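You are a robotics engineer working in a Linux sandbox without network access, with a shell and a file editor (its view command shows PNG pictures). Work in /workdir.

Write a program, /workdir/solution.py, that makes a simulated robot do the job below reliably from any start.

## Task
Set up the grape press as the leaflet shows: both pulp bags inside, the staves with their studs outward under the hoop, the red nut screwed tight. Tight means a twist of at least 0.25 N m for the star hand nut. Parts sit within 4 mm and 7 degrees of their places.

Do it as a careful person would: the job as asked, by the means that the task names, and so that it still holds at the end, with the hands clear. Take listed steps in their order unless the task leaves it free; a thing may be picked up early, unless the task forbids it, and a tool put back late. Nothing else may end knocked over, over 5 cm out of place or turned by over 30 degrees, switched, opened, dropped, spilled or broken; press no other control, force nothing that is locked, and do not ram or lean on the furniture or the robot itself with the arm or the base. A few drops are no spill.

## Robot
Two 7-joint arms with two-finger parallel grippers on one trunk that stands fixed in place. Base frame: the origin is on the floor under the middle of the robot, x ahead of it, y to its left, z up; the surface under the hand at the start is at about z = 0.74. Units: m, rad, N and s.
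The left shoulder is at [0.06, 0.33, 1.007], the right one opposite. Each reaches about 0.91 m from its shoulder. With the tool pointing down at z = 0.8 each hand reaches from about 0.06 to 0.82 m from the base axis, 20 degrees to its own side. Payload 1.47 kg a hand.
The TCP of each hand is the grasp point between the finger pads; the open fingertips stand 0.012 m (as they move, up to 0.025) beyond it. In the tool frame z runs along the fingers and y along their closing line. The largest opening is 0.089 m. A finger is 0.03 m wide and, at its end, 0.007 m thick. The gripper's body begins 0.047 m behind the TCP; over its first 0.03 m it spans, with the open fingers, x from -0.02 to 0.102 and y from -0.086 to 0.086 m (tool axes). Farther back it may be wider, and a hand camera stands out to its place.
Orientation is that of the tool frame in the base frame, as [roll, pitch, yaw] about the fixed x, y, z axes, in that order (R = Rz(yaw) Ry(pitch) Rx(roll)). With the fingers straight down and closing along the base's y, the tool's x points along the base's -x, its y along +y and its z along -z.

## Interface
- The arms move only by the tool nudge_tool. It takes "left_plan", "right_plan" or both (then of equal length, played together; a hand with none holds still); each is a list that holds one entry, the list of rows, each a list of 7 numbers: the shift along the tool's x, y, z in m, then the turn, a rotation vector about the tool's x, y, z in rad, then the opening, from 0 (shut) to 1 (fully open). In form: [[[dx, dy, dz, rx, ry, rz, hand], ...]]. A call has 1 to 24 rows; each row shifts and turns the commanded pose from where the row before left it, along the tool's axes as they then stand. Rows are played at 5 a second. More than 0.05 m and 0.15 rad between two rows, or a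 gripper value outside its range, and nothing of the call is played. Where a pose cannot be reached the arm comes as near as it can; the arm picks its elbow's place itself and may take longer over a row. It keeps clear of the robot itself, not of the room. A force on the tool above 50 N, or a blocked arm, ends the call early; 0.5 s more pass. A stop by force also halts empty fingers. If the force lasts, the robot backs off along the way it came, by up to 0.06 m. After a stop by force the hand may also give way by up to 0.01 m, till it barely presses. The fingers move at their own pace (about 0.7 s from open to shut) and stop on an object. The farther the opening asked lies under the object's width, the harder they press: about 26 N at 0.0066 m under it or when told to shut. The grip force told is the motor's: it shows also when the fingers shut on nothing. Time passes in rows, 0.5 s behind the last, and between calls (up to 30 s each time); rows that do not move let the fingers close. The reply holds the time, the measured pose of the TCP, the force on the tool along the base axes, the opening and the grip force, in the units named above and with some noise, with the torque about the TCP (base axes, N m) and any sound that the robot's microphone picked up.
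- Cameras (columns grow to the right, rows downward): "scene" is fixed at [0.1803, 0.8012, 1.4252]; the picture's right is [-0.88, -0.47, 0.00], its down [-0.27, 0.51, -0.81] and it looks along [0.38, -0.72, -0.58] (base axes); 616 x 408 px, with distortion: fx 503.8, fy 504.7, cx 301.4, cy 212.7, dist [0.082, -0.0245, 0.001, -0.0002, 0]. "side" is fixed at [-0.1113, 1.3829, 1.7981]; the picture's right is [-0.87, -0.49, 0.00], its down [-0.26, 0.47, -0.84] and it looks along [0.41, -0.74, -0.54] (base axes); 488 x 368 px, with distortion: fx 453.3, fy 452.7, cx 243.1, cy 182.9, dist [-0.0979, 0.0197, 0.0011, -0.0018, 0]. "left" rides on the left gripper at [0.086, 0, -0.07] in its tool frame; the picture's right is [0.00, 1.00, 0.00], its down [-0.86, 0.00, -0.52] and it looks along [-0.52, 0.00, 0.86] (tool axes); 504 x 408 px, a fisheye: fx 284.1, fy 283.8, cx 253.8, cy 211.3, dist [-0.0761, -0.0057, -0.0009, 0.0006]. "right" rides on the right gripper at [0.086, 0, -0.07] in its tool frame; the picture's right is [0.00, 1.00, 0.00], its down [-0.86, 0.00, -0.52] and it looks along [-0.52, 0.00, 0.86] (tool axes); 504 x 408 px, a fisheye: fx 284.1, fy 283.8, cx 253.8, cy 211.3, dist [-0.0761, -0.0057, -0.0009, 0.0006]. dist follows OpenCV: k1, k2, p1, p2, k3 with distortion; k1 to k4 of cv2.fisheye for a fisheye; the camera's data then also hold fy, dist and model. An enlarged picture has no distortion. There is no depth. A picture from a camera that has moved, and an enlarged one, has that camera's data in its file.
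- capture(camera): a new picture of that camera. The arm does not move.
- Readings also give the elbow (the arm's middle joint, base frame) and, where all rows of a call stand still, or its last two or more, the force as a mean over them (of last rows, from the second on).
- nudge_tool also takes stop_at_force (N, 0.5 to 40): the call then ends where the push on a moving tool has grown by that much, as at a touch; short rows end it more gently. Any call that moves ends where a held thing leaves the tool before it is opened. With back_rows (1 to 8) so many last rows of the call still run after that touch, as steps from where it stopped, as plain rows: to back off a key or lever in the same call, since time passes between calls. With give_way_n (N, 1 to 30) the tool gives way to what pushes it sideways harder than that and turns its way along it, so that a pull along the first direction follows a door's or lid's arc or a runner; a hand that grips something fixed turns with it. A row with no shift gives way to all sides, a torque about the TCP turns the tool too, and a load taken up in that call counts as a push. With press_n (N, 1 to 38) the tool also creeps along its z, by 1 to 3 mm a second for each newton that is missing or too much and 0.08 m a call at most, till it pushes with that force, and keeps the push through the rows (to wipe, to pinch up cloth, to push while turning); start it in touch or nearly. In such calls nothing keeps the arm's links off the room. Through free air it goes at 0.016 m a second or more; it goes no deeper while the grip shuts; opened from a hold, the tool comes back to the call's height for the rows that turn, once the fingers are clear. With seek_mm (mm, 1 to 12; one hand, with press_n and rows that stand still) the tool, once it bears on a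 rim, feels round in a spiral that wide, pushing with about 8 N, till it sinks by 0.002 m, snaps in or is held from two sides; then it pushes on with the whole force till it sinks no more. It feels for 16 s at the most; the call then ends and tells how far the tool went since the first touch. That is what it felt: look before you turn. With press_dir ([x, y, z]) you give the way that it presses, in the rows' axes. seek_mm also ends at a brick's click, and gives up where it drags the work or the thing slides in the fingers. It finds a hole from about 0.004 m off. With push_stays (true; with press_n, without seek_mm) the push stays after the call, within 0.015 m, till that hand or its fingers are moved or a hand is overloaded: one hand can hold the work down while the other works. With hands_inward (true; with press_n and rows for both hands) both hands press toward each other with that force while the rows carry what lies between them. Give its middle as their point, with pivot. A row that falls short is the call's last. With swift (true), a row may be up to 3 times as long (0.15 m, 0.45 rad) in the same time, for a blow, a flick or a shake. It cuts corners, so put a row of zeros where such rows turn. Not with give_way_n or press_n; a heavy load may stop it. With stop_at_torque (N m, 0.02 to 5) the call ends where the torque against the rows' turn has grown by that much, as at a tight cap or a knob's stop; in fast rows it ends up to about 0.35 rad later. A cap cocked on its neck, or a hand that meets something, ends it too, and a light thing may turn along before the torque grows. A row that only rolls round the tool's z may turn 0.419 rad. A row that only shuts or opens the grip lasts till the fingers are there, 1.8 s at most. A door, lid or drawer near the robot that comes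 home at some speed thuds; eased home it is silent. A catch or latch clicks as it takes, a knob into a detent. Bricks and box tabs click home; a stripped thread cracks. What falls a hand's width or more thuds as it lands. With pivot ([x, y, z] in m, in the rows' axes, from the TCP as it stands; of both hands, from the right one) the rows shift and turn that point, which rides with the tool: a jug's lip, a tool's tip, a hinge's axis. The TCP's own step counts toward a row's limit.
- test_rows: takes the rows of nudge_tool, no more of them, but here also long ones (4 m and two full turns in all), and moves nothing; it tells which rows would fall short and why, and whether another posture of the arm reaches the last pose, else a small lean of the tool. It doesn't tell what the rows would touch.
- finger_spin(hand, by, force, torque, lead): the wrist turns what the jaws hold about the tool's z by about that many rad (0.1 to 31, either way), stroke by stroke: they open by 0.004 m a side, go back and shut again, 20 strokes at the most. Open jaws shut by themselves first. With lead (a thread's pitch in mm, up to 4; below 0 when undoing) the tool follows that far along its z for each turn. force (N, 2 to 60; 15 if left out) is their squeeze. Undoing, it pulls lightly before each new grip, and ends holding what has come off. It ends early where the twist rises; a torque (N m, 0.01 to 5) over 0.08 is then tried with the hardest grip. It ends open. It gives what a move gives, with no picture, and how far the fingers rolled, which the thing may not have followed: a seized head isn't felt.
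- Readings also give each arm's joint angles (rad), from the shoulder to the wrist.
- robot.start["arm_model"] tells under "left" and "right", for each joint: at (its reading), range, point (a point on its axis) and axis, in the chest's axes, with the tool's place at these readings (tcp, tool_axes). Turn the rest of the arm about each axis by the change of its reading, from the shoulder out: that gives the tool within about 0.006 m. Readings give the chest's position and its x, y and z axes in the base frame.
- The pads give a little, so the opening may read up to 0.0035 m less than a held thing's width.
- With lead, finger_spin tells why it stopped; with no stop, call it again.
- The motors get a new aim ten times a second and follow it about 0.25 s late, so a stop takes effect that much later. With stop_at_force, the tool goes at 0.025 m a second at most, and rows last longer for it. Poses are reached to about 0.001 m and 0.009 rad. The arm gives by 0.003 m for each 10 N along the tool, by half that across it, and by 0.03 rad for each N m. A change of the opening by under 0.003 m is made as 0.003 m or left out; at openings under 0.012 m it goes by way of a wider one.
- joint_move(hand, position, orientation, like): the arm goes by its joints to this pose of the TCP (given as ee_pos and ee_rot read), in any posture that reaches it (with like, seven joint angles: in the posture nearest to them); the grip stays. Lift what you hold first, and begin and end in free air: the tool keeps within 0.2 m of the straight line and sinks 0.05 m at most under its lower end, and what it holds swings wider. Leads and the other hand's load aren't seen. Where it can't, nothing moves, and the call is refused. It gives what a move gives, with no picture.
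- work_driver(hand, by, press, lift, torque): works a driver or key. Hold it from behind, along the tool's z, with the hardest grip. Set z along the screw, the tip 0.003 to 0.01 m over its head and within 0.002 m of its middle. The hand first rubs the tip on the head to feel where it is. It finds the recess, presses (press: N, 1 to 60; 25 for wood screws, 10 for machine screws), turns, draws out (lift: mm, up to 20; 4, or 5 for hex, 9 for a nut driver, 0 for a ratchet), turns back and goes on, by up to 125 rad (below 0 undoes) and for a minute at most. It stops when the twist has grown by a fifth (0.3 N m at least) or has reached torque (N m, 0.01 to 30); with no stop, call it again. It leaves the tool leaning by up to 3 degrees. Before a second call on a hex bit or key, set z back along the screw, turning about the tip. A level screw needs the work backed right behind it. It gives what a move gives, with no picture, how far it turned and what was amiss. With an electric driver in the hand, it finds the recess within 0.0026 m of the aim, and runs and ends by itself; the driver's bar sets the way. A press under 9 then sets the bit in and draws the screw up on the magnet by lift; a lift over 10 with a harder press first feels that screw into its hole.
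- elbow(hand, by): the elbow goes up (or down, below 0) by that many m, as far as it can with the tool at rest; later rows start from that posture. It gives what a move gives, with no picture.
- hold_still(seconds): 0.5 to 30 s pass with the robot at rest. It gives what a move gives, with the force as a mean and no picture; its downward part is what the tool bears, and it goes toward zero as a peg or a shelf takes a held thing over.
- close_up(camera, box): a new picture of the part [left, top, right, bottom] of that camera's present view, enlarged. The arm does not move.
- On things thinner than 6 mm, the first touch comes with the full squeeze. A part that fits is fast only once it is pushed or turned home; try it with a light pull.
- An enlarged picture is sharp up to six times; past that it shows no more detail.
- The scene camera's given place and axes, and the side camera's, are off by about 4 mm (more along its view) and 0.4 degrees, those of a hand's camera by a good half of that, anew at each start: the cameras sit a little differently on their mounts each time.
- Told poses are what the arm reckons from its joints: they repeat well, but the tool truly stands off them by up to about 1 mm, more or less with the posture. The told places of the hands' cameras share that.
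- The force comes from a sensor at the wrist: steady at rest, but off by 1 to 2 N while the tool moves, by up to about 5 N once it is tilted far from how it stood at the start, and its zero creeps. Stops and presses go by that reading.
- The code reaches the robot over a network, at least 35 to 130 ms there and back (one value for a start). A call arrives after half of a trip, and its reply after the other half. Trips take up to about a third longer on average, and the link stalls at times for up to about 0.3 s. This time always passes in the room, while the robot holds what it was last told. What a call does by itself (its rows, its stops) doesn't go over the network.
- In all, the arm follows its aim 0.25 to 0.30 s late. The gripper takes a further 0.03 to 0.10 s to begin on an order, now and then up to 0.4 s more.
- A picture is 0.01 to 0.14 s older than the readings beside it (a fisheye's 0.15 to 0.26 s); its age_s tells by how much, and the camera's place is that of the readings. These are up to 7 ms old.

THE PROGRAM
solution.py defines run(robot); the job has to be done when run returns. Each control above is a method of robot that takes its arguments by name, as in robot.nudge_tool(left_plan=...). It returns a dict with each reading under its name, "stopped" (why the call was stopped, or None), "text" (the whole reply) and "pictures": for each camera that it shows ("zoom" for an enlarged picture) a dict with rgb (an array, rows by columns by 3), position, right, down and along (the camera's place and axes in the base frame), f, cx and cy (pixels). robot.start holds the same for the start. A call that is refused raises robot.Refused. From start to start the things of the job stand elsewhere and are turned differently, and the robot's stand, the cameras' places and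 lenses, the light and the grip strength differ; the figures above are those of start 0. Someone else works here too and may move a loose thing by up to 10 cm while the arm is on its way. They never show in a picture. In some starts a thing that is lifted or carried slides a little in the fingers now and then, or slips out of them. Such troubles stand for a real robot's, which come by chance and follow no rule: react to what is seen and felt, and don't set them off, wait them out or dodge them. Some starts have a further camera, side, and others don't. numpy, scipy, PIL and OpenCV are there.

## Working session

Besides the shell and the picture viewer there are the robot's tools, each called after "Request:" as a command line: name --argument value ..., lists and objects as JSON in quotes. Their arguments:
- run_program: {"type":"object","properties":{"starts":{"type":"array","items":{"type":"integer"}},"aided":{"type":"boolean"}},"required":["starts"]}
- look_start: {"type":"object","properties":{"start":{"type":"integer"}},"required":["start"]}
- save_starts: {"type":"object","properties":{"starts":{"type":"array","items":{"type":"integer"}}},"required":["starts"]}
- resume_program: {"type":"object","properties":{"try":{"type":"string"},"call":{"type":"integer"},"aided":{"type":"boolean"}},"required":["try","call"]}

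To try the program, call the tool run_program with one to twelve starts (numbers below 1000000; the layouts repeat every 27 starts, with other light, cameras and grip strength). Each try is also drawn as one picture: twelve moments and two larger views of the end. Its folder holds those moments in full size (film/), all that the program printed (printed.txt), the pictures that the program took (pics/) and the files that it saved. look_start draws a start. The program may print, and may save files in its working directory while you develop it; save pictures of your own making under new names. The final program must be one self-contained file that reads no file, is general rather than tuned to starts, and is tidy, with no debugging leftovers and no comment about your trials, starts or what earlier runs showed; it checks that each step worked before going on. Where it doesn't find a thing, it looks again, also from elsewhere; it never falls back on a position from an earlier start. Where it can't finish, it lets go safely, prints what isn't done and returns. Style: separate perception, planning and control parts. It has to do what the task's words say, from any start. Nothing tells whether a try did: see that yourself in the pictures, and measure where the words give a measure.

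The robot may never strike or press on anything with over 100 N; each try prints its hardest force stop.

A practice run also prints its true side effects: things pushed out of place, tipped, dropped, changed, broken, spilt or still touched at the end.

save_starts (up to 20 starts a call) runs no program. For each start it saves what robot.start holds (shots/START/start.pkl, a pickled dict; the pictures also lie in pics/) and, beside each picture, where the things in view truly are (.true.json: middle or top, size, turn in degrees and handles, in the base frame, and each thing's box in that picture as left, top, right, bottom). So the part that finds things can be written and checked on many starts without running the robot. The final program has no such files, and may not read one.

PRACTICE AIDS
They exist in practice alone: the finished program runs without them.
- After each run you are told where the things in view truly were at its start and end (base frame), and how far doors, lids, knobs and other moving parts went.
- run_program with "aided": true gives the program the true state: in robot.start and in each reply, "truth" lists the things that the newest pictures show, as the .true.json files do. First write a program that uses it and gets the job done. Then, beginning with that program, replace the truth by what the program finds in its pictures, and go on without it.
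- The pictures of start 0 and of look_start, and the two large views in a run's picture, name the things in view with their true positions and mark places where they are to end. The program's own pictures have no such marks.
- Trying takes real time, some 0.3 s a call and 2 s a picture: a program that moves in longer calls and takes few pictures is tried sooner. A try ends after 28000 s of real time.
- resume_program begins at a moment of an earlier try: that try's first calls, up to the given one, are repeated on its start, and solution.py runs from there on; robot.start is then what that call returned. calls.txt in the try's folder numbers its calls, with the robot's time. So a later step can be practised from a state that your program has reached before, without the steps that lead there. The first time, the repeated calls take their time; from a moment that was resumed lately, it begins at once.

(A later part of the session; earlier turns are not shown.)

```bash
cd /workdir && cat src/h_job.py
```

```text
# ======================================================================================
# The job
# ======================================================================================

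def survey_pose(hand):
    return tool_pose((0.56, 0.27 * SIDE[hand], 1.10), 0.0, 31 * DEG)


def rest_pose(hand):
    return tool_pose((0.40, 0.46 * SIDE[hand], 1.03), 0.25 * SIDE[hand], 10 * DEG)


class Job:
    def __init__(self, robot):
        self.link = Link(robot)
        self.arms = {hand: Arm(self.link, hand) for hand in HANDS}
        self.press = None
        self.parts = []
        self.clutter = []
        self.filled = set()  # the sockets that hold a stave, by their azimuths

    def log(self, *words):  # dbg
        print(f"[{self.link.readings['time_s']:.0f}s #{self.link.robot.count}]", *words)  # dbg

    def solids(self, *without):
        """Everything on the table, but for some parts or named fixtures."""
        fixed = [s.at(self.press) for name, solids in FIXTURES.items() if name not in without for s in solids]
        return fixed + self.clutter + [s for part in self.parts if part not in without for s in part.solids()]

    def loose(self, kind):
        return [part for part in self.parts if part.kind == kind and not part.is_placed]

    def use(self, hand):
        """The arm, with the other one out of its way."""
        other = self.arms[other_hand(hand)]
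        if norm((other.aim - rest_pose(other.name))[:3, 3]) > 0.02:
            other.travel(rest_pose(other.name))
        return self.arms[hand]

    # ------------------------------------------------------------------ looking round

    def wide_views(self):
        """A look over the whole table with each hand."""
        for arm in self.arms.values():
            arm.open_to(FULL_GAP)
            arm.move_by(max(1.06 - arm.aim[2, 3], 0) * UP)
            arm.swing_to(survey_pose(arm.name))
        return [arm.glance() for arm in self.arms.values()]

    def survey(self):
        """Finds the press and the loose parts, and tells each hand's camera how it sits."""
        for arm, view in zip(self.arms.values(), self.wide_views()):
            arm.cast = colour_cast(view)
        views = [arm.glance() for arm in self.arms.values()]
        self.press = find_press(views)
        if self.press is None:
            raise Trouble("the press is not in sight")
        self.parts += [Part("stave", self.press @ shift(x, y, 0) @ spin(z=np.pi)) for x in RACK_X for y in RACK_Y]
        seen = {hand: self.calibrate(self.use(hand)) for hand in reversed(HANDS)}
        for stave in self.loose("stave"):
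            stave.pose = seen["left"] @ inverse(self.press) @ stave.pose
        self.press = seen["left"]
        self.arms["right"].bias = seen["right"] @ inverse(self.press)
        for kind in ("bag", "bag", "hoop", "plate", "washer", "nut"):
            part = Part(kind, shift(z=-1))
            part.pose = next(iter(self.candidates(views, part)), part.pose)
            self.parts.append(part)
            self.log("spotted", kind, place(inverse(self.press), part.pose[:3, 3]).round(3))  # dbg

    def calibrate(self, arm):
        """Gives the press frame as this arm finds it."""
        target, views = place(self.press, PAN_HEIGHT * UP), []
        for twist, pitch in np.array([(-70, 10), (0, 30), (70, 10)]) * DEG:
            arm.travel(view_pose(arm.name, target, 0.27, self.solids(), twist * SIDE[arm.name], pitch), rest=True)
            views.append(arm.zoom(place(self.press, CORNERS["pan"]), 0.025))
        press, arm.mount_error, share = calibrate(views, self.press)
        self.log("calibrated", arm.name, press[:3, 3].round(4), round(bearing(press[:, 0]) / DEG, 2), round(share, 2))  # dbg
        if share < 0.3:
            raise Trouble("the pan does not show clearly")
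        return press

    def lookalikes(self, part, margin=0.0):
        """What a picture could pass off for the part."""
        pan = [cylinder(PAN_RADIUS + margin, 0, PAN_HEIGHT)] if margin or part.kind == "nut" else []
        return [s.at(self.press) for s in FIXTURES["leaflet"] + pan]

    def candidates(self, views, part):
        """Where wide views suggest that the part lies."""
        twins = [other.middle() for other in self.parts if other.kind == part.kind and other is not part]
        return [pose for pose in rough_poses(views, part.kind, self.press, self.lookalikes(part, 0.025))
                if all(norm((pose[:3, 3] - twin)[:2]) > 0.05 for twin in twins)]

    def inspect(self, part):
        """Looks closely, from two sides, for a part about where it is expected; tells whether it is there."""
        arm, views = self.use(nearer_hand(part.middle())), []
        arm.open_to(FULL_GAP)
        stands = [view_pose(arm.name, part.middle(), 0.27, self.solids(), sideways=side) for side in degrees(-18, 18)]
        for stand in sorted(stands, key=lambda pose: norm(pose[:3, 3] - arm.aim[:3, 3])):
            arm.travel(stand, rest=True)
            if not views:
                near = [(norm((pose[:3, 3] - part.middle())[:2]), pose) for pose in self.candidates([arm.glance()], part)]
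                distance, pose = min(near, key=lambda one: one[0], default=(0, None))
                if pose is not None and distance < 0.14 and (distance > 0.012 or part.is_disturbed):
                    self.log("  elsewhere", part.kind, round(distance, 3))  # dbg
                    part.pose = pose
            views.append(arm.zoom(part.middle()[None], part.radius() + 0.025))
        pose = recognise(views, part, self.press, self.lookalikes(part), self.solids(part, "table", "board"))
        if pose is not None:
            part.pose, part.is_disturbed = pose, False
            report(self, part)  # dbg
        return pose is not None

    def inspect_staves(self, stave, point, radius):
        """Looks from three sides at the staves round a point; tells whether the one that is sought is there."""
        hand, stands = three_stands(point, self.solids())
        arm, sketches = self.use(hand), []
        arm.open_to(FULL_GAP)
        for stand in min(stands, stands[::-1], key=lambda order: norm((order[0] - arm.aim)[:3, 3])):
            arm.travel(stand, rest=True)
            sketches.append(Sketch(arm.zoom(point[None], radius)))
        views = [sketch.view for sketch in sketches]
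        for other in self.loose("stave"):
            if other is not stave and not other.is_disturbed and all(v.shows(v.project(other.corners())).all() for v in views):
                pose = settle_stave(sketches, other.pose)
                other.pose, other.is_disturbed = (other.pose, True) if pose is None else (pose, False)
        unknown = [stave] + [other for other in self.loose("stave") if other.is_disturbed]
        bodies = self.solids(*unknown, "pan", "holders")
        middle = find_stave(sketches, bodies, self.solids(*unknown))
        if middle is not None:
            stave.pose, stave.is_disturbed = with_stud(views, middle, stave.pose, bodies), False
            self.log("found stave", stave.middle().round(4), "tilt", round(tilt_of(stave.pose) / DEG), "stud", stave.pose[:3, 0].round(2))  # dbg
            report(self, stave)  # dbg
        return middle is not None

    def locate_stave(self, stave):
        """Finds a stave that has fallen or been moved."""
        expected = stave.middle()
        for point in search_points(expected, self.press):
            if self.inspect_staves(stave, point, 0.11):
                if norm(stave.middle() - expected) < 0.01 or self.inspect_staves(stave, stave.middle(), 0.085):
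                    return
        raise Trouble("a stave is not to be found")

    def locate(self, part):
        """Finds just how a loose part lies: where it was last seen, or else anywhere on the table."""
        if part.kind == "stave":
            if part.is_disturbed or tilt_of(part.pose) > 15 * DEG:
                self.locate_stave(part)
            return
        if part.pose[2, 3] > 0 and (self.inspect(part) or self.inspect(part)):
            return
        for part.pose in self.candidates(self.wide_views(), part)[:3]:
            if self.inspect(part):
                return
        raise Trouble(f"the {part.kind} is not to be found")

    # --------------------------------------------------------------- taking and leaving

    def fetch(self, part, goals):
        """Takes up a part so that it can go to one of the goals, by way of a handier spot if need be.
        Gives the arm and its goal."""
        for _ in range(12):
            self.locate(part)
            for stave in self.loose("stave"):
                if stave.is_disturbed:
                    self.locate(stave)
            way = plan_exact(part, goals, self.solids(part))
            if way is None:
                self.restage(part, goals)
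            elif self.take(part, way):
                return self.arms[way.hand], self.arms[way.hand].bias @ way.goal
        raise Trouble(f"the {part.kind} does not stay in the fingers")

    def restage(self, part, goals):
        """Moves a part that cannot go straight to a goal to the free table; or a stave that is in the way of that."""
        way = plan_staging(part, self.press, goals, self.solids(part))
        if way is None:
            part = self.obstacle(part, goals)
            way = part and plan_staging(part, self.press, [], self.solids(part))
        if way is None:
            raise Trouble("a part lies where no hand can take it")
        if not self.take(part, way):
            return
        if way.taker is None:
            self.put_down(self.arms[way.hand], way.goal)
        else:
            self.hand_over(self.arms[way.hand], way.goal, *way.taker)
            self.put_away(goals)

    def hand_over(self, giver, meeting, grasp, tool):
        """Lets the other hand take what one holds; where that fails, the first one keeps it."""
        taker, before = self.arms[other_hand(giver.name)], tool @ shift(z=-2 * APPROACH)
        giver.travel(meeting @ giver.grasp)
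        taker.open_to(grasp.gap)
        taker.travel(before, rest=True)
        taker.glance()  # dbg
        if self.close_on(taker, giver.held, grasp, tool):
            self.link.call("capture", camera="scene")  # dbg
            giver.release(0.016)
            giver.move(giver.aim @ shift(z=-2 * APPROACH))
            self.use(taker.name)
        else:
            taker.move(before)
            self.use(giver.name)

    def obstacle(self, part, goals):
        """A loose stave that keeps the hands from a part, or None."""
        near = sorted((s for s in self.loose("stave") if s is not part), key=lambda s: clearance(s.corners(), part.solids(), 1))
        for count in (1, 2, 4, 7):
            way = plan_staging(part, self.press, goals, self.solids(part, *near[:count]))
            if way is not None:
                return min(near[:count], key=lambda s: room(part.pose @ way.grasp.taking, way.grasp.gap, s.solids(), (0, 0.02, APPROACH)))
        return None

    def is_there(self, arm, part, tolerance):
        """Looks whether a part stands where it is believed to."""
        pose = look_again(arm.zoom(part.corners(), 0.015), part, shift(*part.middle()), [0.003, 0.003, 0, 0, 0, 0.03],
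                          self.solids(part, "table", "board", "pan") + arm.solids())
        return pose is not None and norm(Part(part.kind, pose).middle() - part.middle()) < tolerance

    def is_as_believed(self, arm, stave):
        """Looks whether a standing stave stands as it is believed to, and notes how it does."""
        sketch, believed = Sketch(arm.zoom(stave.corners(), 0.015)), stave.pose
        pose = settle_stave([sketch], believed)
        if pose is believed:
            stave.pose = with_stud([sketch.view], pose @ shift(z=STAVE_HEIGHT / 2), pose, [])
        else:
            stave.is_disturbed = True
        return np.allclose(stave.pose, believed) and not stave.is_disturbed

    def take(self, part, way):
        """Grips a part and lifts it; tells whether that worked."""
        arm, grasp = self.use(way.hand), way.grasp
        tool = part.pose @ grasp.taking
        self.log("take", part.kind, way.hand, "cost", round(way.cost, 1), "w", grasp.width, round(grasp.gap, 3), "roll", round(roll_of(grasp) / DEG), "lean", [round(np.arccos(-t[2, 2]) / DEG) for t in (tool, way.goal @ grasp.holding)], "to", way.goal[:3, 3].round(3), round(tilt_of(way.goal) / DEG))  # dbg
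        arm.open_to(grasp.gap)
        before = within_reach(arm.name, tool @ shift(z=-APPROACH), 0.004)
        arm.travel(before, rest=True)
        if part.kind != "stave" and not self.is_there(arm, part, 0.004):
            return False
        if part.kind == "stave" and grasp.holding[2, 2] < -0.8 and not self.is_as_believed(arm, part):
            part.missed_from.append(tool)
            return False
        if self.close_on(arm, part, grasp, tool):
            arm.move(within_reach(arm.name, moved(arm.aim, 0.03 * UP), 0.004))
            return True
        part.is_disturbed = True
        part.missed_from.append(tool)
        arm.move(before)
        return False

    @staticmethod
    def close_on(arm, part, grasp, tool):
        """Goes the last stretch to a part and grips it; tells whether the fingers hold it."""
        arm.move(tool, stop_at_force=5)
        if norm((arm.pose - tool)[:3, 3]) < 0.004:
            holding, play = grasp.holding.copy(), min(0.008, 0.4 * grasp.width)
            holding[:3, 3] += holding[:3, :3] @ ((inverse(tool) @ arm.pose)[:3, 3] * (1, 0, 1))
            if arm.grip(part, holding, grasp.width - play, grasp.width + play + 0.03 * np.sin(roll_of(grasp))):
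                return True
            arm.set_gap(grasp.gap)
        print("   missed", ((arm.pose - tool)[:3, 3] * 1000).round(1), arm.force)  # dbg
        return False

    def put_down(self, arm, spot):
        """Sets what the hand holds on the table."""
        arm.travel(within_reach(arm.name, moved(spot, 0.015 * UP) @ arm.grasp, 0.004), rest=True)
        arm.move(moved(spot, -0.012 * UP) @ arm.grasp, step=0.002, stop_at_force=2.5)
        self.log("put down", place(inverse(spot), arm.held_pose()[:3, 3]).round(4), arm.force)  # dbg
        self.leave(arm, 0.02)

    @staticmethod
    def leave(arm, wider):
        arm.release(wider)
        arm.move(within_reach(arm.name, arm.aim @ shift(z=-APPROACH), 0.004))

    def see_held(self, arm):
        """Looks whether what the hand holds has slid in the fingers."""
        part = arm.held
        part.pose = arm.held_pose()
        view = arm.zoom(part.corners(), 0.012)
        pose = look_again(view, part, arm.pose, [0.003, 0, 0.003, 0, 0.04, 0], arm.solids() + self.solids(part, "table", "board", "pan"))
        if pose is not None:
            part.pose, arm.grasp = pose, inverse(pose) @ arm.pose

    def lower(self, arm, goal, play):
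        """Lowers what the hand holds onto its goal, feeling round for the way if it rests more than
        `play` above. Gives how far above it ends."""
        foot = inverse(arm.grasp)[:3, 3]
        arm.centre(foot, goal[:3, 3])
        for attempt in range(2):
            if attempt:
                self.wiggle(arm, 0.003)
            arm.move_by((goal[2, 3] - 0.003 - place(arm.pose, foot)[2]) * UP, step=0.002, stop_at_force=3)
            self.log("  lowered", ((place(arm.pose, foot) - goal[:3, 3]) * 1000).round(1), arm.force, arm.read("moment"))  # dbg
            above = place(arm.pose, foot)[2] - goal[2, 3]
            if above <= play or arm.held.kind == "hoop":
                break
        return above

    # --------------------------------------------------------------------------- bags

    def set_bag(self):
        bag = self.loose("bag")[0]
        taken = [other.pose for other in self.parts if other.kind == "bag" and other.is_placed]
        arm, pocket = self.fetch(bag, seats("bag", self.press, taken))
        arm.travel(within_reach(arm.name, pocket @ shift(0.014, 0, 0.028) @ arm.grasp, 0.004), rest=True)
        arm.zoom(place(arm.held_pose(), CORNERS["bag"]), 0.012)  # dbg
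        arm.move(pocket @ shift(0, 0, 0.020) @ arm.grasp, stop_at_force=4)
        if self.lower(arm, pocket, 0.008) > 0.008:
            arm.move(moved(arm.aim, 0.012 * UP + 0.014 * pocket[:3, 0]))
            raise Setback("a bag does not go into the pan")
        self.leave(arm, 0.004)
        bag.is_placed = True
        self.log("placed", self.is_there(arm, bag, 0.003))  # dbg

    # ------------------------------------------------------------------------- staves

    def set_stave(self):
        """Sets one more stave, in the leaflet's order."""
        steps = [[azimuth for azimuth in step if azimuth not in self.filled] for step in SOCKET_STEPS]
        waiting = [socket_pose(self.press, azimuth) for step in steps for azimuth in step]
        stave, number = next_stave(self.loose("stave"), waiting, len(steps[0] or steps[1]))
        self.log("stave for", (steps[0] + steps[1])[number])  # dbg
        arm, entry = self.fetch(stave, [waiting[number]])
        self.seat_stave(arm, inverse(arm.bias) @ entry)
        stave.is_placed = True
        self.filled.add((steps[0] + steps[1])[number])
        checkpoint(self, f"stave {len(self.filled)}")  # dbg

    def aim_stave(self, arm, entry):
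        """Looks at the stave's foot and the socket together; gives the socket's mouth as seen."""
        stave = arm.held
        view = arm.zoom(np.vstack([place(arm.held_pose(), [[0, 0, 0], [0, 0, 0.05]]), entry[:3, 3]]), 0.028)
        others = self.solids(stave, "pan", "board", "table")
        stave.pose, stave_share = see_held_stave(view, arm.held_pose(), others)
        press, pan_share = see_pan(view, arm.bias @ self.press, others + stave.solids() + arm.solids())
        self.log("seen stave", ((inverse(arm.held_pose()) @ stave.pose)[:3, 3] * 1000).round(1), (turn_of(inverse(arm.held_pose()) @ stave.pose) * 1000).round(), round(stave_share, 2), "pan", ((press - self.press)[:2, 3] * 1000).round(1), round(pan_share, 2))  # dbg
        if stave_share > 0.4:
            arm.grasp = inverse(stave.pose) @ arm.pose
        return (press @ inverse(self.press) if pan_share > 0.3 else arm.bias) @ entry

    def seat_stave(self, arm, entry):
        """Sets the stave in the hand into the socket with this mouth."""
        def sunk():
            return mouth[2, 3] - arm.held_pose()[2, 3]

        for attempt in range(4):
            look = within_reach(arm.name, look_pose(entry, arm.grasp), 0.004)
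            if attempt:
                arm.play([moved(arm.aim, 0.012 * UP), look], rest=True)
            else:
                arm.travel(look, rest=True)
            mouth = self.aim_stave(arm, entry)
            arm.play([moved(mouth, 0.011 * UP) @ arm.grasp, mouth @ shift(z=0.007) @ arm.grasp], rest=True)
            arm.centre(inverse(arm.grasp)[:3, 3], place(mouth, 0.007 * UP))
            arm.move_by(-0.012 * mouth[:3, 2], step=0.001, stop_at_force=3)
            self.log("probe", (place(inverse(mouth), arm.held_pose()[:3, 3]) * 1000).round(1), arm.force)  # dbg
            rim = sunk()
            if rim < 0.003:
                arm.zoom(place(arm.held_pose(), [[0, 0, 0]]), 0.02)  # dbg
                self.wiggle(arm, 0.003)
                self.log("wiggle", (place(inverse(mouth), arm.held_pose()[:3, 3]) * 1000).round(1), arm.force)  # dbg
            if sunk() >= min(rim + 0.003, 0.003):
                arm.move_by((sunk() - SOCKET_DEPTH - 0.004) * mouth[:3, 2], step=0.002, stop_at_force=4)
                self.log("home", (place(inverse(mouth), arm.held_pose()[:3, 3]) * 1000).round(1), arm.force)  # dbg
                if sunk() >= min(rim + 0.009, 0.006):
                    arm.release(0.008)
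                    arm.move_by(0.025 * UP)
                    return
            arm.grasp = shift(z=np.clip(-rim - 0.001, 0, 0.008)) @ arm.grasp
        raise Setback("a stave does not go into its socket")

    @staticmethod
    def wiggle(arm, radius):
        """Presses lightly and feels round for the hole."""
        radii = np.minimum(0.0004 * np.arange(1, 19), radius)
        spiral = [moved(arm.aim, r * spin(z=k * 60 * DEG)[:3, 0]) for k, r in enumerate(radii)]
        down = (-UP @ arm.aim[:3, :3]).tolist()
        arm.play(spiral + [arm.aim], rest=True, press_n=2.5, press_dir=down)


    # ----------------------------------------------------- hoop, plate, washer and nut

    def hover(self, arm, seat, height):
        """Brings what the hand holds over its seat, just above a height over the mat."""
        over = moved(seat, (MAT_Z + height - seat[2, 3]) * UP)
        arm.travel(within_reach(arm.name, moved(over, 0.012 * UP) @ arm.grasp, 0.004), rest=True)
        self.see_held(arm)
        view = arm.glance()  # dbg
        press, share = see_pan(arm.zoom(place(self.press, CORNERS["pan"]), 0.0), arm.bias @ self.press, self.solids("pan", "board", "table") + arm.solids())  # dbg
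        self.log("  pan", ((press - arm.bias @ self.press)[:2, 3] * 1000).round(1), round(share, 2))  # dbg
        arm.move(moved(over, 0.003 * UP) @ arm.grasp, step=0.01, rest=True)
        return over

    def thread_on(self, arm, seat, rim, play):
        """Lowers what the hand holds over a rim at some height, to within `play` of its seat."""
        for _ in range(2):
            self.hover(arm, seat, rim)
            if self.lower(arm, seat, play) <= play:
                return
            arm.zoom(arm.held.corners(), 0.01)  # dbg
            arm.move_by(0.01 * UP)
        raise Setback(f"the {arm.held.kind} does not go on")

    def slip_on(self, kind):
        """Lowers the hoop over the staves, or the plate or the washer over the spindle."""
        part, = self.loose(kind)
        arm, seat = self.fetch(part, seats(part.kind, self.press, []))
        checkpoint(self, "fetched " + part.kind)  # dbg
        self.thread_on(arm, seat, PAN_FLOOR + STAVE_HEIGHT if part.kind == "hoop" else SPINDLE_TOP, 0.004)
        self.leave(arm, 0.006)
        part.is_placed = True
        self.log("placed", self.is_there(arm, part, 0.004))  # dbg

    def screw_on(self):
        """Sets the nut on the spindle and turns it till it is tight on the washer."""
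        nut, = self.loose("nut")
        arm, start = self.fetch(nut, seats("nut", self.press, []))
        checkpoint(self, "fetched nut")  # dbg
        seat = moved(start, (seat_height("nut") - SPINDLE_TOP) * UP)
        self.thread_on(arm, seat, SPINDLE_TOP, SPINDLE_TOP - seat_height("nut") - 0.003)
        checkpoint(self, "nut on top")  # dbg
        to_go, grasp = 2 * np.pi * (arm.held_pose() - seat)[2, 3] / THREAD_PITCH, arm.grasp
        for _ in range(8):
            rolled, is_tight = arm.screw(25, 1.3 * NUT_TORQUE)
            to_go -= rolled
            self.log("screwed", rolled, is_tight, round(to_go, 1), arm.pose[:3, 3].round(4))  # dbg
            if is_tight and to_go < 3 * np.pi:
                nut.pose = moved(arm.pose @ inverse(grasp), seat[:3, 3] - (arm.pose @ inverse(grasp))[:3, 3])
                nut.is_placed = True
                arm.move(within_reach(arm.name, moved(arm.aim, APPROACH * UP), 0.004))
                self.log("placed", look_again(arm.zoom(nut.corners(), 0.015), nut, nut.pose, [0, 0, 0.003, 0, 0, 0.1], arm.solids()) is not None)  # dbg
                return
            if is_tight:
                to_go -= arm.screw(-np.pi, 5 * NUT_TORQUE)[0]
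        raise Trouble("the nut does not come tight on the washer")

    # ------------------------------------------------------------------ the whole job

    def set_all(self, kind):
        """Sets all parts of a kind; after a setback the part in question is begun anew."""
        step = {"bag": self.set_bag, "stave": self.set_stave, "nut": self.screw_on}.get(kind, lambda: self.slip_on(kind))
        setbacks = 0
        while self.loose(kind):
            try:
                self.put_away()
                step()
                setbacks = 0
            except Setback as setback:
                self.log("SETBACK", setback)  # dbg
                checkpoint(self, "setback")  # dbg
                setbacks += 1
                if setbacks > 6:
                    raise

    def put_away(self, goals=()):
        """Sets what a hand holds on the free table, where it is handy for some goals."""
        for arm in self.arms.values():
            if arm.held is not None:
                grasp = grasp_with(0, arm.gap, arm.grasp, arm.grasp)
                spot = plan_leaving(arm.held.kind, arm.name, grasp, self.press, goals, self.solids(arm.held))
                if spot is None:
                    raise Trouble(f"there is no room to put the {arm.held.kind} down")
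                self.put_down(arm, spot)

    def withdraw(self):
        """Puts back what a hand still holds, and takes both hands away."""
        self.put_away()
        for arm in self.arms.values():
            arm.travel(rest_pose(arm.name))
```

```bash
cd /workdir && cat src/c_see.py src/d_see2.py
```

```text
# ======================================================================================
# Perception
# ======================================================================================

TABLE_TINT = np.array([0.20, -0.32])  # log(red / green) and log(blue / green) of the table top


class Camera:
    """A pinhole or fisheye lens at a pose; x is the picture's right, y its down."""

    def __init__(self, picture):
        u, _, vt = np.linalg.svd(np.array([picture[k] for k in ("right", "down", "along")], float).T)
        self.pose = shift(*picture["position"])
        self.pose[:3, :3] = u @ vt
        self.focal = np.array([picture["f"], picture.get("fy", picture["f"])])
        self.centre = np.array([picture["cx"], picture["cy"]])
        self.fisheye = picture["dist"] if picture.get("model") == "fisheye" else None
        self.size = np.array(picture["rgb"].shape[1::-1])

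    def at(self, pose):
        other = copy.copy(self)
        other.pose = pose
        return other

    def stretch(self, angle):
        return 1 + sum(k * angle ** (2 * i + 2) for i, k in enumerate(self.fisheye))

    def project(self, points):
        local = (np.asarray(points, float) - self.pose[:3, 3]) @ self.pose[:3, :3]
        if self.fisheye is None:
            return local[..., :2] / np.maximum(local[..., 2:], 1e-6) * self.focal + self.centre
        angle = np.minimum(np.arctan2(norm(local[..., :2], axis=-1, keepdims=True), local[..., 2:]), 1.6)
        return unit(local[..., :2]) * angle * self.stretch(angle) * self.focal + self.centre

    def rays(self, pixels):
        flat = (np.asarray(pixels, float) - self.centre) / self.focal
        radius = norm(flat, axis=-1, keepdims=True)
        angle = np.arctan(radius)
        if self.fisheye is not None:
            for _ in range(15):
                angle = radius / self.stretch(angle)
        return np.concatenate([unit(flat) * np.sin(angle), np.cos(angle)], -1) @ self.pose[:3, :3].T

    def on_level(self, pixels, z):
        rays = self.rays(pixels)
        return self.pose[:3, 3] + rays * (z - self.pose[2, 3]) / np.minimum(rays[..., 2:], -1e-3)

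    def shows(self, pixels, border=4):
        return ((pixels > border) & (pixels < self.size - 1 - border)).all(-1)


class View(Camera):
    """A picture with its camera, corrected for how the camera sits and for its colour cast."""

    def __init__(self, picture, mount_error=np.eye(4), cast=(0.0, 0.0)):
        super().__init__(picture)
        self.pose = self.pose @ mount_error
        gains = np.exp([-cast[0], 0, -cast[1]]).astype(np.float32)
        self.rgb = cv2.GaussianBlur(picture["rgb"].astype(np.float32), (0, 0), 0.9) * gains
        self.burnt = picture["rgb"][..., 0] > 246
        self.bluish = picture["rgb"][..., 2] > 0.93 * picture["rgb"][..., 1]
        logs = np.log(self.rgb + 2)
        self.warm, self.cool = logs[..., 0] - logs[..., 1], logs[..., 2] - logs[..., 1]

    def mask(self, kind):
        warm, cool, lit = self.warm, self.cool, self.rgb.max(-1) > 14
        if kind == "nut" and self.fisheye is None:
            found = (warm > 0.25) & (warm + cool > 0.24)
        elif kind in ("pan", "nut"):
            found = (warm > 0.50) & (warm + cool > 0.27)
        elif kind == "washer":
            found = cool + 0.45 * warm < -0.46
        elif kind == "bag":
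            found = (warm + cool > 0.13) & (warm > 0.05) & (warm < 0.62) & (cool > 0.35 * warm - 0.24)
            found |= self.burnt & self.bluish
        elif kind == "plate":
            found = (warm > 0.27) & (warm < 0.62) & (warm + cool < 0.30) & (cool + 0.45 * warm > -0.46)
        elif kind == "mat":
            found = (warm < -0.08) & (cool > 0.0)
        else:
            found = (warm > 0.08) & (warm < 0.62) & (warm + cool < 0.13) | self.burnt
        return found & lit

    def sample(self, image, points):
        """The image's values at the points, zero where the picture does not show them."""
        pixels = self.project(points)
        return map_coordinates(image.astype(np.float32), [pixels[..., 1], pixels[..., 0]], order=1)


def colour_cast(view):
    """How far the table top's colour, the commonest warm one in a wide view, is from its usual one."""
    tints = np.stack([view.warm, view.cool], -1)[view.rgb[..., 1] > 50]
    tint = TABLE_TINT
    for reach in (0.22, 0.12, 0.08):
        near = tints[norm(tints - tint, axis=1) < reach]
        tint = np.median(near, 0) if len(near) > 500 else tint
    return tint - TABLE_TINT


def level_grid(frame, xs, ys, z, step):
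    x, y = np.meshgrid(np.arange(*xs, step), np.arange(*ys, step), indexing="ij")
    return place(frame, np.stack([x, y, np.full_like(x, z)], -1))


def ring_mean(image, inner, outer):
    """The mean over a ring round each pixel."""
    span = np.arange(-int(outer), int(outer) + 1)
    radius = np.hypot(*np.meshgrid(span, span))
    kernel = ((radius >= inner) & (radius <= outer)).astype(np.float32)
    return cv2.filter2D(image, -1, kernel / kernel.sum(), borderType=cv2.BORDER_CONSTANT)


def unhidden(camera, points, solids, margin=0.001, skip=0.004):
    """Which points the camera sees past the solids."""
    toward = unit(camera.pose[:3, 3] - points)
    steps = np.arange(skip, 0.13, 0.003)
    samples = points[:, None] + toward[:, None] * steps[:, None]
    free = np.ones(len(points), bool)
    for solid in solids:
        free[free] = solid.distance(samples[free]).min(1) > margin
    return free


# ---------------------------------------------------------------------------- outlines

OUTLINE_DIRECTIONS = circle(1.0, 0.0, 120)[:, :2]


def covered(view, solids):
    """The pixels in which the solids stand."""
    cover = np.zeros(view.size[::-1], np.uint8)
    for solid in solids:
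        pixels = np.clip(view.project(solid.surface(max(solid.half.max() / 4, 0.004))), -5000, 5000)
        cv2.fillConvexPoly(cover, cv2.convexHull(pixels.round().astype(np.int32)), 1)
    return cover > 0


def blobs(view, kind, ignored=(), least_area=12):
    """The pixel outlines of all patches of a kind's colour, the largest first, but for those on some solids."""
    size = 3 if view.fisheye is not None and kind in ("washer", "nut") else 5
    mask = cv2.medianBlur((view.mask(kind) & ~covered(view, ignored)).astype(np.uint8), size)
    mask = cv2.morphologyEx(mask, cv2.MORPH_CLOSE, np.ones((size, size), np.uint8))
    found = cv2.findContours(mask, cv2.RETR_EXTERNAL, cv2.CHAIN_APPROX_NONE)[0]
    found = sorted((c for c in found if cv2.contourArea(c) >= least_area), key=cv2.contourArea, reverse=True)
    return [c[:, 0].astype(np.float32) for c in found]


def free_rays(view, outline, hiding=(), count=120):
    """Lines of sight to points of an outline, but for those at the picture's border or behind some solids."""
    hidden = cv2.dilate(covered(view, hiding).astype(np.uint8), np.ones((9, 9), np.uint8))
    outline = outline[view.shows(outline, 2) & (hidden[tuple(outline[:, ::-1].astype(int).T)] == 0)]
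    return view.rays(outline[::len(outline) // count + 1])


def fit_outline(sightings, pieces, pose, spread, rounds=30):
    """Fits a body, made of convex pieces, to lines of sight that graze it, given with their views.

    `spread` tells how far the pose may be off, along and about the body's own axes.
    Gives the pose and the mean misfit in m.
    """
    middle = (np.vstack(pieces).min(0) + np.vstack(pieces).max(0)) / 2
    spread, planes = np.maximum(spread, 1e-7), []
    for view, rays in sightings:
        eye = turned(view.pose, swing(view.pose[:3, 2], unit(place(pose, middle) - view.pose[:3, 3])))
        local = rays @ eye[:3, :3]
        planes.append((inverse(eye), local[:, :2] / local[:, 2:] @ OUTLINE_DIRECTIONS.T,
                       norm(place(pose, middle) - eye[:3, 3])))

    def posed(values):
        return pose @ shift(*middle) @ offset(values * spread) @ shift(*-middle)

    def misfit(values):
        body, gaps = posed(values), []
        for to_eye, seen, distance in planes:
            corners = [place(to_eye @ body, piece) for piece in pieces]
            extents = [(c[:, :2] / np.maximum(c[:, 2:], 0.01) @ OUTLINE_DIRECTIONS.T).max(0) for c in corners]
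            gaps.append(distance * np.min([(seen - extent).max(1) for extent in extents], 0))
        return np.concatenate(gaps)

    values = np.zeros(6)
    for scale in (0.004, 0.0006):
        values = least_squares(lambda x: np.append(misfit(x) / scale, 0.0005 * x / scale), values, loss="cauchy",
                               max_nfev=rounds // 2, ftol=1e-3, diff_step=None).x
    return posed(values), np.minimum(np.abs(misfit(values)), 0.004).mean()


# ------------------------------------------------------------------------------- edges
# An edge is a row of six numbers: a point and the edge's direction there. Seen from
# the camera, the side on which the chosen colour measure is higher lies to its right.

def line_edges(start, end, count, inset=0.12):
    start, end = np.array(start, float), np.array(end, float)
    points = start + (end - start) * np.linspace(inset, 1 - inset, count)[:, None]
    return np.hstack([points, np.tile(unit(end - start), (count, 1))])


def circle_edges(radius, z, count, higher_inside):
    points = circle(radius, z, count)
    return np.hstack([points, unit(np.cross(UP, points)) * (-1 if higher_inside else 1)])


def box_edges(view, pose, solid, spacings, rounding=0.001):
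    """The outline that a box of a body shows in a view, the box on its higher side."""
    eye = place(inverse(pose @ solid.pose), view.pose[:3, 3])
    core, edges = solid.half - rounding, []
    for along, (a, b) in enumerate(((1, 2), (0, 2), (0, 1))):
        for sign_a, sign_b in itertools.product((1, -1), repeat=2):
            if (sign_a * eye[a] > core[a]) == (sign_b * eye[b] > core[b]):
                continue
            middle, direction = np.zeros(3), np.eye(3)[along]
            middle[[a, b]] = sign_a * core[a], sign_b * core[b]
            outward = unit(np.cross(direction, eye - middle))
            if outward @ middle < 0:
                outward, direction = -outward, -direction
            middle = middle + rounding * outward
            edges.append(line_edges(middle + direction * core[along], middle - direction * core[along],
                                    int(2 * core[along] / spacings[along]), 0.06))
    return place_edges(solid.pose, np.vstack(edges))


def hull_edges(view, pose, pieces, spacing=0.0015):
    """The outline that a body made of convex pieces shows in a view, the body on its higher side."""
    hulls, edges = [], []
    for piece in pieces:
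        pixels = view.project(place(pose, piece)).astype(np.float32)
        order = cv2.convexHull(pixels, returnPoints=False)[:, 0]
        hulls.append(pixels[order])
        edges += [line_edges(a, b, int(norm(b - a) / spacing + 0.5), 0.2) for a, b in zip(piece[order], piece[np.roll(order, -1)])]
    edges = np.vstack(edges)
    return edges[[all(cv2.pointPolygonTest(hull, tuple(pixel), True) < 1.0 for hull in hulls)
                  for pixel in view.project(place(pose, edges[:, :3]))]]


def place_edges(pose, edges):
    return np.hstack([place(pose, edges[:, :3]), edges[:, 3:] @ pose[:3, :3].T])


def trace_edges(camera, image, edges, reach):
    """Looks across each edge for the steepest step: a rise in a grey image, any change in a coloured one."""
    pixels = camera.project(edges[:, :3])
    along = unit(camera.project(edges[:, :3] + 1e-4 * edges[:, 3:]) - pixels)
    across = np.stack([-along[:, 1], along[:, 0]], 1)
    steps = np.arange(-reach - 1, reach + 1.01, 0.5)
    spots = (pixels[:, None, None] + across[:, None, None] * steps[:, None, None]
             + along[:, None, None] * np.array([-2.0, 0.0, 2.0])[:, None])
    layers = np.moveaxis(np.atleast_3d(image), 2, 0)
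    profile = np.array([map_coordinates(layer, [spots[..., 1], spots[..., 0]], order=1, mode="nearest").mean(-1)
                        for layer in layers])
    slope = profile[..., 2:] - profile[..., :-2]
    slope = slope[0] if image.ndim == 2 else norm(slope, axis=0)
    best = np.clip(slope.argmax(1), 1, slope.shape[1] - 2)
    before, peak, after = (slope[np.arange(len(edges)), best + k] for k in (-1, 0, 1))
    found = steps[1:-1][best] + 0.25 * np.clip((before - after) / np.minimum(before - 2 * peak + after, -1e-6), -2, 2)
    good = (peak > 1.5) & (peak >= before) & (peak >= after) & camera.shows(pixels)
    return pixels + across * found[:, None], across, good


def fit_edges(predict, images, spread, reaches, start=None):
    """Finds the numbers for which predicted edges lie on those in the images.

    predict(numbers) gives a camera and its edges for each image; `spread` tells how far
    from zero each number is expected. Gives the numbers and the share of edges that fit.
    """
    spread = np.array(spread, float)
    numbers = np.zeros(len(spread)) if start is None else np.array(start, float)
    for reach in reaches:
        traced = [trace_edges(camera, image, edges, reach) for (camera, edges), image in zip(predict(numbers), images)]

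        def gaps(values):
            return np.concatenate([((camera.project(edges[:, :3]) - found) * across).sum(1)[good]
                                   for (camera, edges), (found, across, good) in zip(predict(values), traced)])

        gap = gaps(numbers)
        slopes = np.stack([(gaps(numbers + 1e-6 * e) - gap) / 1e-6 for e in np.eye(len(numbers))], 1)
        prior, step = 2.0 / spread ** 2, np.zeros(len(numbers))
        for _ in range(8):
            weights = 1 / (1 + ((gap + slopes @ step) / max(0.6, reach / 3)) ** 2)
            step = -np.linalg.solve(slopes.T @ (slopes * weights[:, None]) + np.diag(prior),
                                    slopes.T @ (weights * gap) + prior * numbers)
        numbers = numbers + step
    shown = sum(camera.shows(camera.project(edges[:, :3])).sum() for camera, edges in predict(numbers))
    return numbers, (np.abs(gap + slopes @ step) < 1.2).sum() / max(shown, 10)


def fit_pose(views, images, edges, pose, spread, reaches, frame=None):
    """Fits a body's pose to its edges (a set for each view, in the body's frame).
    `spread` is along and about the axes of a frame, by default the body's own."""
    frame = pose if frame is None else frame
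    within = inverse(frame) @ pose
    numbers, share = fit_edges(lambda x: [(v, place_edges(frame @ offset(x) @ within, e)) for v, e in zip(views, edges)],
                               images, np.maximum(spread, 1e-7), reaches)
    return frame @ offset(numbers) @ within, share


def reaches_for(view, point, doubt):
    """Search widths in pixels that narrow down from a doubt given in m."""
    widest = max(doubt * view.focal[0] / norm(point - view.pose[:3, 3]), 3.0)
    return np.maximum(widest * np.array([1.0, 0.7, 0.45, 0.25, 0.0, 0.0]), 2.5)


# ------------------------------------------------------------------------------ the pan

def pan_edges():
    """The sockets' mouths, the outside of their ring and the rim; the tops are the brighter red."""
    inner, outer, half = SOCKET_RADIUS - SOCKET_HALF_DEPTH, SOCKET_RADIUS + SOCKET_HALF_DEPTH, SOCKET_HALF_WIDTH
    mouth = [[inner, -half, PAN_HEIGHT], [outer, -half, PAN_HEIGHT], [outer, half, PAN_HEIGHT], [inner, half, PAN_HEIGHT]]
    socket = np.vstack([line_edges(mouth[k - 1], mouth[k], 8 if k % 2 == 0 else 4, 0.2) for k in range(4)]
                       + [line_edges([RING_OUTSIDE, half, PAN_HEIGHT], [RING_OUTSIDE, -half, PAN_HEIGHT], 6)])
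    return np.vstack([place_edges(spin(z=k * 30 * DEG), socket) for k in range(12)]
                     + [circle_edges(PAN_RADIUS, PAN_HEIGHT, 120, True), circle_edges(PAN_RIM_INSIDE, PAN_HEIGHT, 120, False)])


PAN_EDGES = pan_edges()


def find_press(views):
    """The press frame, roughly: the red disc that the blue mat surrounds, turned as the mat is."""
    step, best = 0.004, (0.0, None)
    grid = level_grid(np.eye(4), (0.25, 1.05), (-0.75, 0.75), MAT_Z, step)
    mat = np.zeros(grid.shape[:2], np.float32)
    for view in views:
        blue = view.sample(view.mask("mat"), grid)
        red = view.sample(view.mask("pan"), grid + 0.7 * PAN_HEIGHT * UP)
        score = ring_mean(red, 0, PAN_RADIUS / step) * np.minimum(2 * ring_mean(blue, 0.10 / step, 0.125 / step), 1)
        peak = np.unravel_index(score.argmax(), score.shape)
        best = max(best, (score[peak], grid[peak]), key=lambda found: found[0])
        mat = np.maximum(mat, blue)
    if best[0] < 0.5:
        return None
    mat = cv2.morphologyEx((mat > 0.5).astype(np.uint8), cv2.MORPH_OPEN, np.ones((3, 3), np.uint8))
    points = grid[mat > 0][:, :2]
    points = points[(np.abs(points - best[1][:2]) < (0.23, 0.44)).all(1)]
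    return shift(*best[1]) @ spin(z=wrap(cv2.minAreaRect(points.astype(np.float32))[2] * DEG, np.pi / 2))


def calibrate(views, press):
    """From close views of the bare pan: the press frame, and how the camera sits off its told place."""
    sightings = [(view, free_rays(view, outline)) for view in views for outline in blobs(view, "pan")[:1]]
    if not sightings:
        return press, np.eye(4), 0.0
    press, _ = fit_outline(sightings, PIECES["pan"], press, [0.02, 0.02, 0, 0, 0, 0])

    def predict(x):
        edges = place_edges(press @ shift(*x[:3]) @ spin(z=x[3]), PAN_EDGES)
        return [(view.at(view.pose @ offset(x[4:])), edges) for view in views]

    spread = [0.005, 0.005, 0.00005, 0.02] + [0.002] * 3 + [0.004] * 3
    images = [view.rgb[..., 0] for view in views]
    numbers, share = fit_edges(predict, images, spread, (12, 10, 8, 6, 4, 3, 2.5, 2.5))
    return press @ shift(*numbers[:2]) @ spin(z=numbers[3]), offset(numbers[4:]), share


# ------------------------------------------------------------------------------- staves

def woodiness(view):
    """High on bare wood; low on the pan, on its highlights and on the mat."""
    return view.rgb[..., 1] - view.rgb[..., 2]


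def stave_outline_edges(view, pose, low, high):
    """The edges of a stave, between two heights on it, that stand out against what lies behind."""
    edges = box_edges(view, pose, SOLIDS["stave"][0], (0.0008, 0.0008, 0.002))
    return edges[(edges[:, 2] >= low) & (edges[:, 2] <= high)]


def see_held_stave(view, pose, solids):
    """Where the stave in the hand is, by the outline of its lower half; and how well that fits."""
    edges = stave_outline_edges(view, pose, -1.0, 0.05)
    edges = edges[unhidden(view, place(pose, edges[:, :3]), solids)]
    edges = np.vstack([edges] + 2 * [edges[edges[:, 2] < 0.002]])
    return fit_pose([view], [woodiness(view)], [edges], pose, [0.002, 0.004, 0.0003, 0.004, 0.01, 0.004],
                    reaches_for(view, pose[:3, 3], 0.005))


def see_pan(view, press, solids):
    """The press frame as this one view shows it; and how well that fits."""
    edges = PAN_EDGES[view.shows(view.project(place(press, PAN_EDGES[:, :3])))]
    edges = edges[unhidden(view, place(press, edges[:, :3]), solids, 0.002)]
    return fit_pose([view], [view.rgb[..., 0]], [edges], press, [0.001, 0.001, 0, 0, 0, 0.002],
                    reaches_for(view, press[:3, 3], 0.0016))
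```

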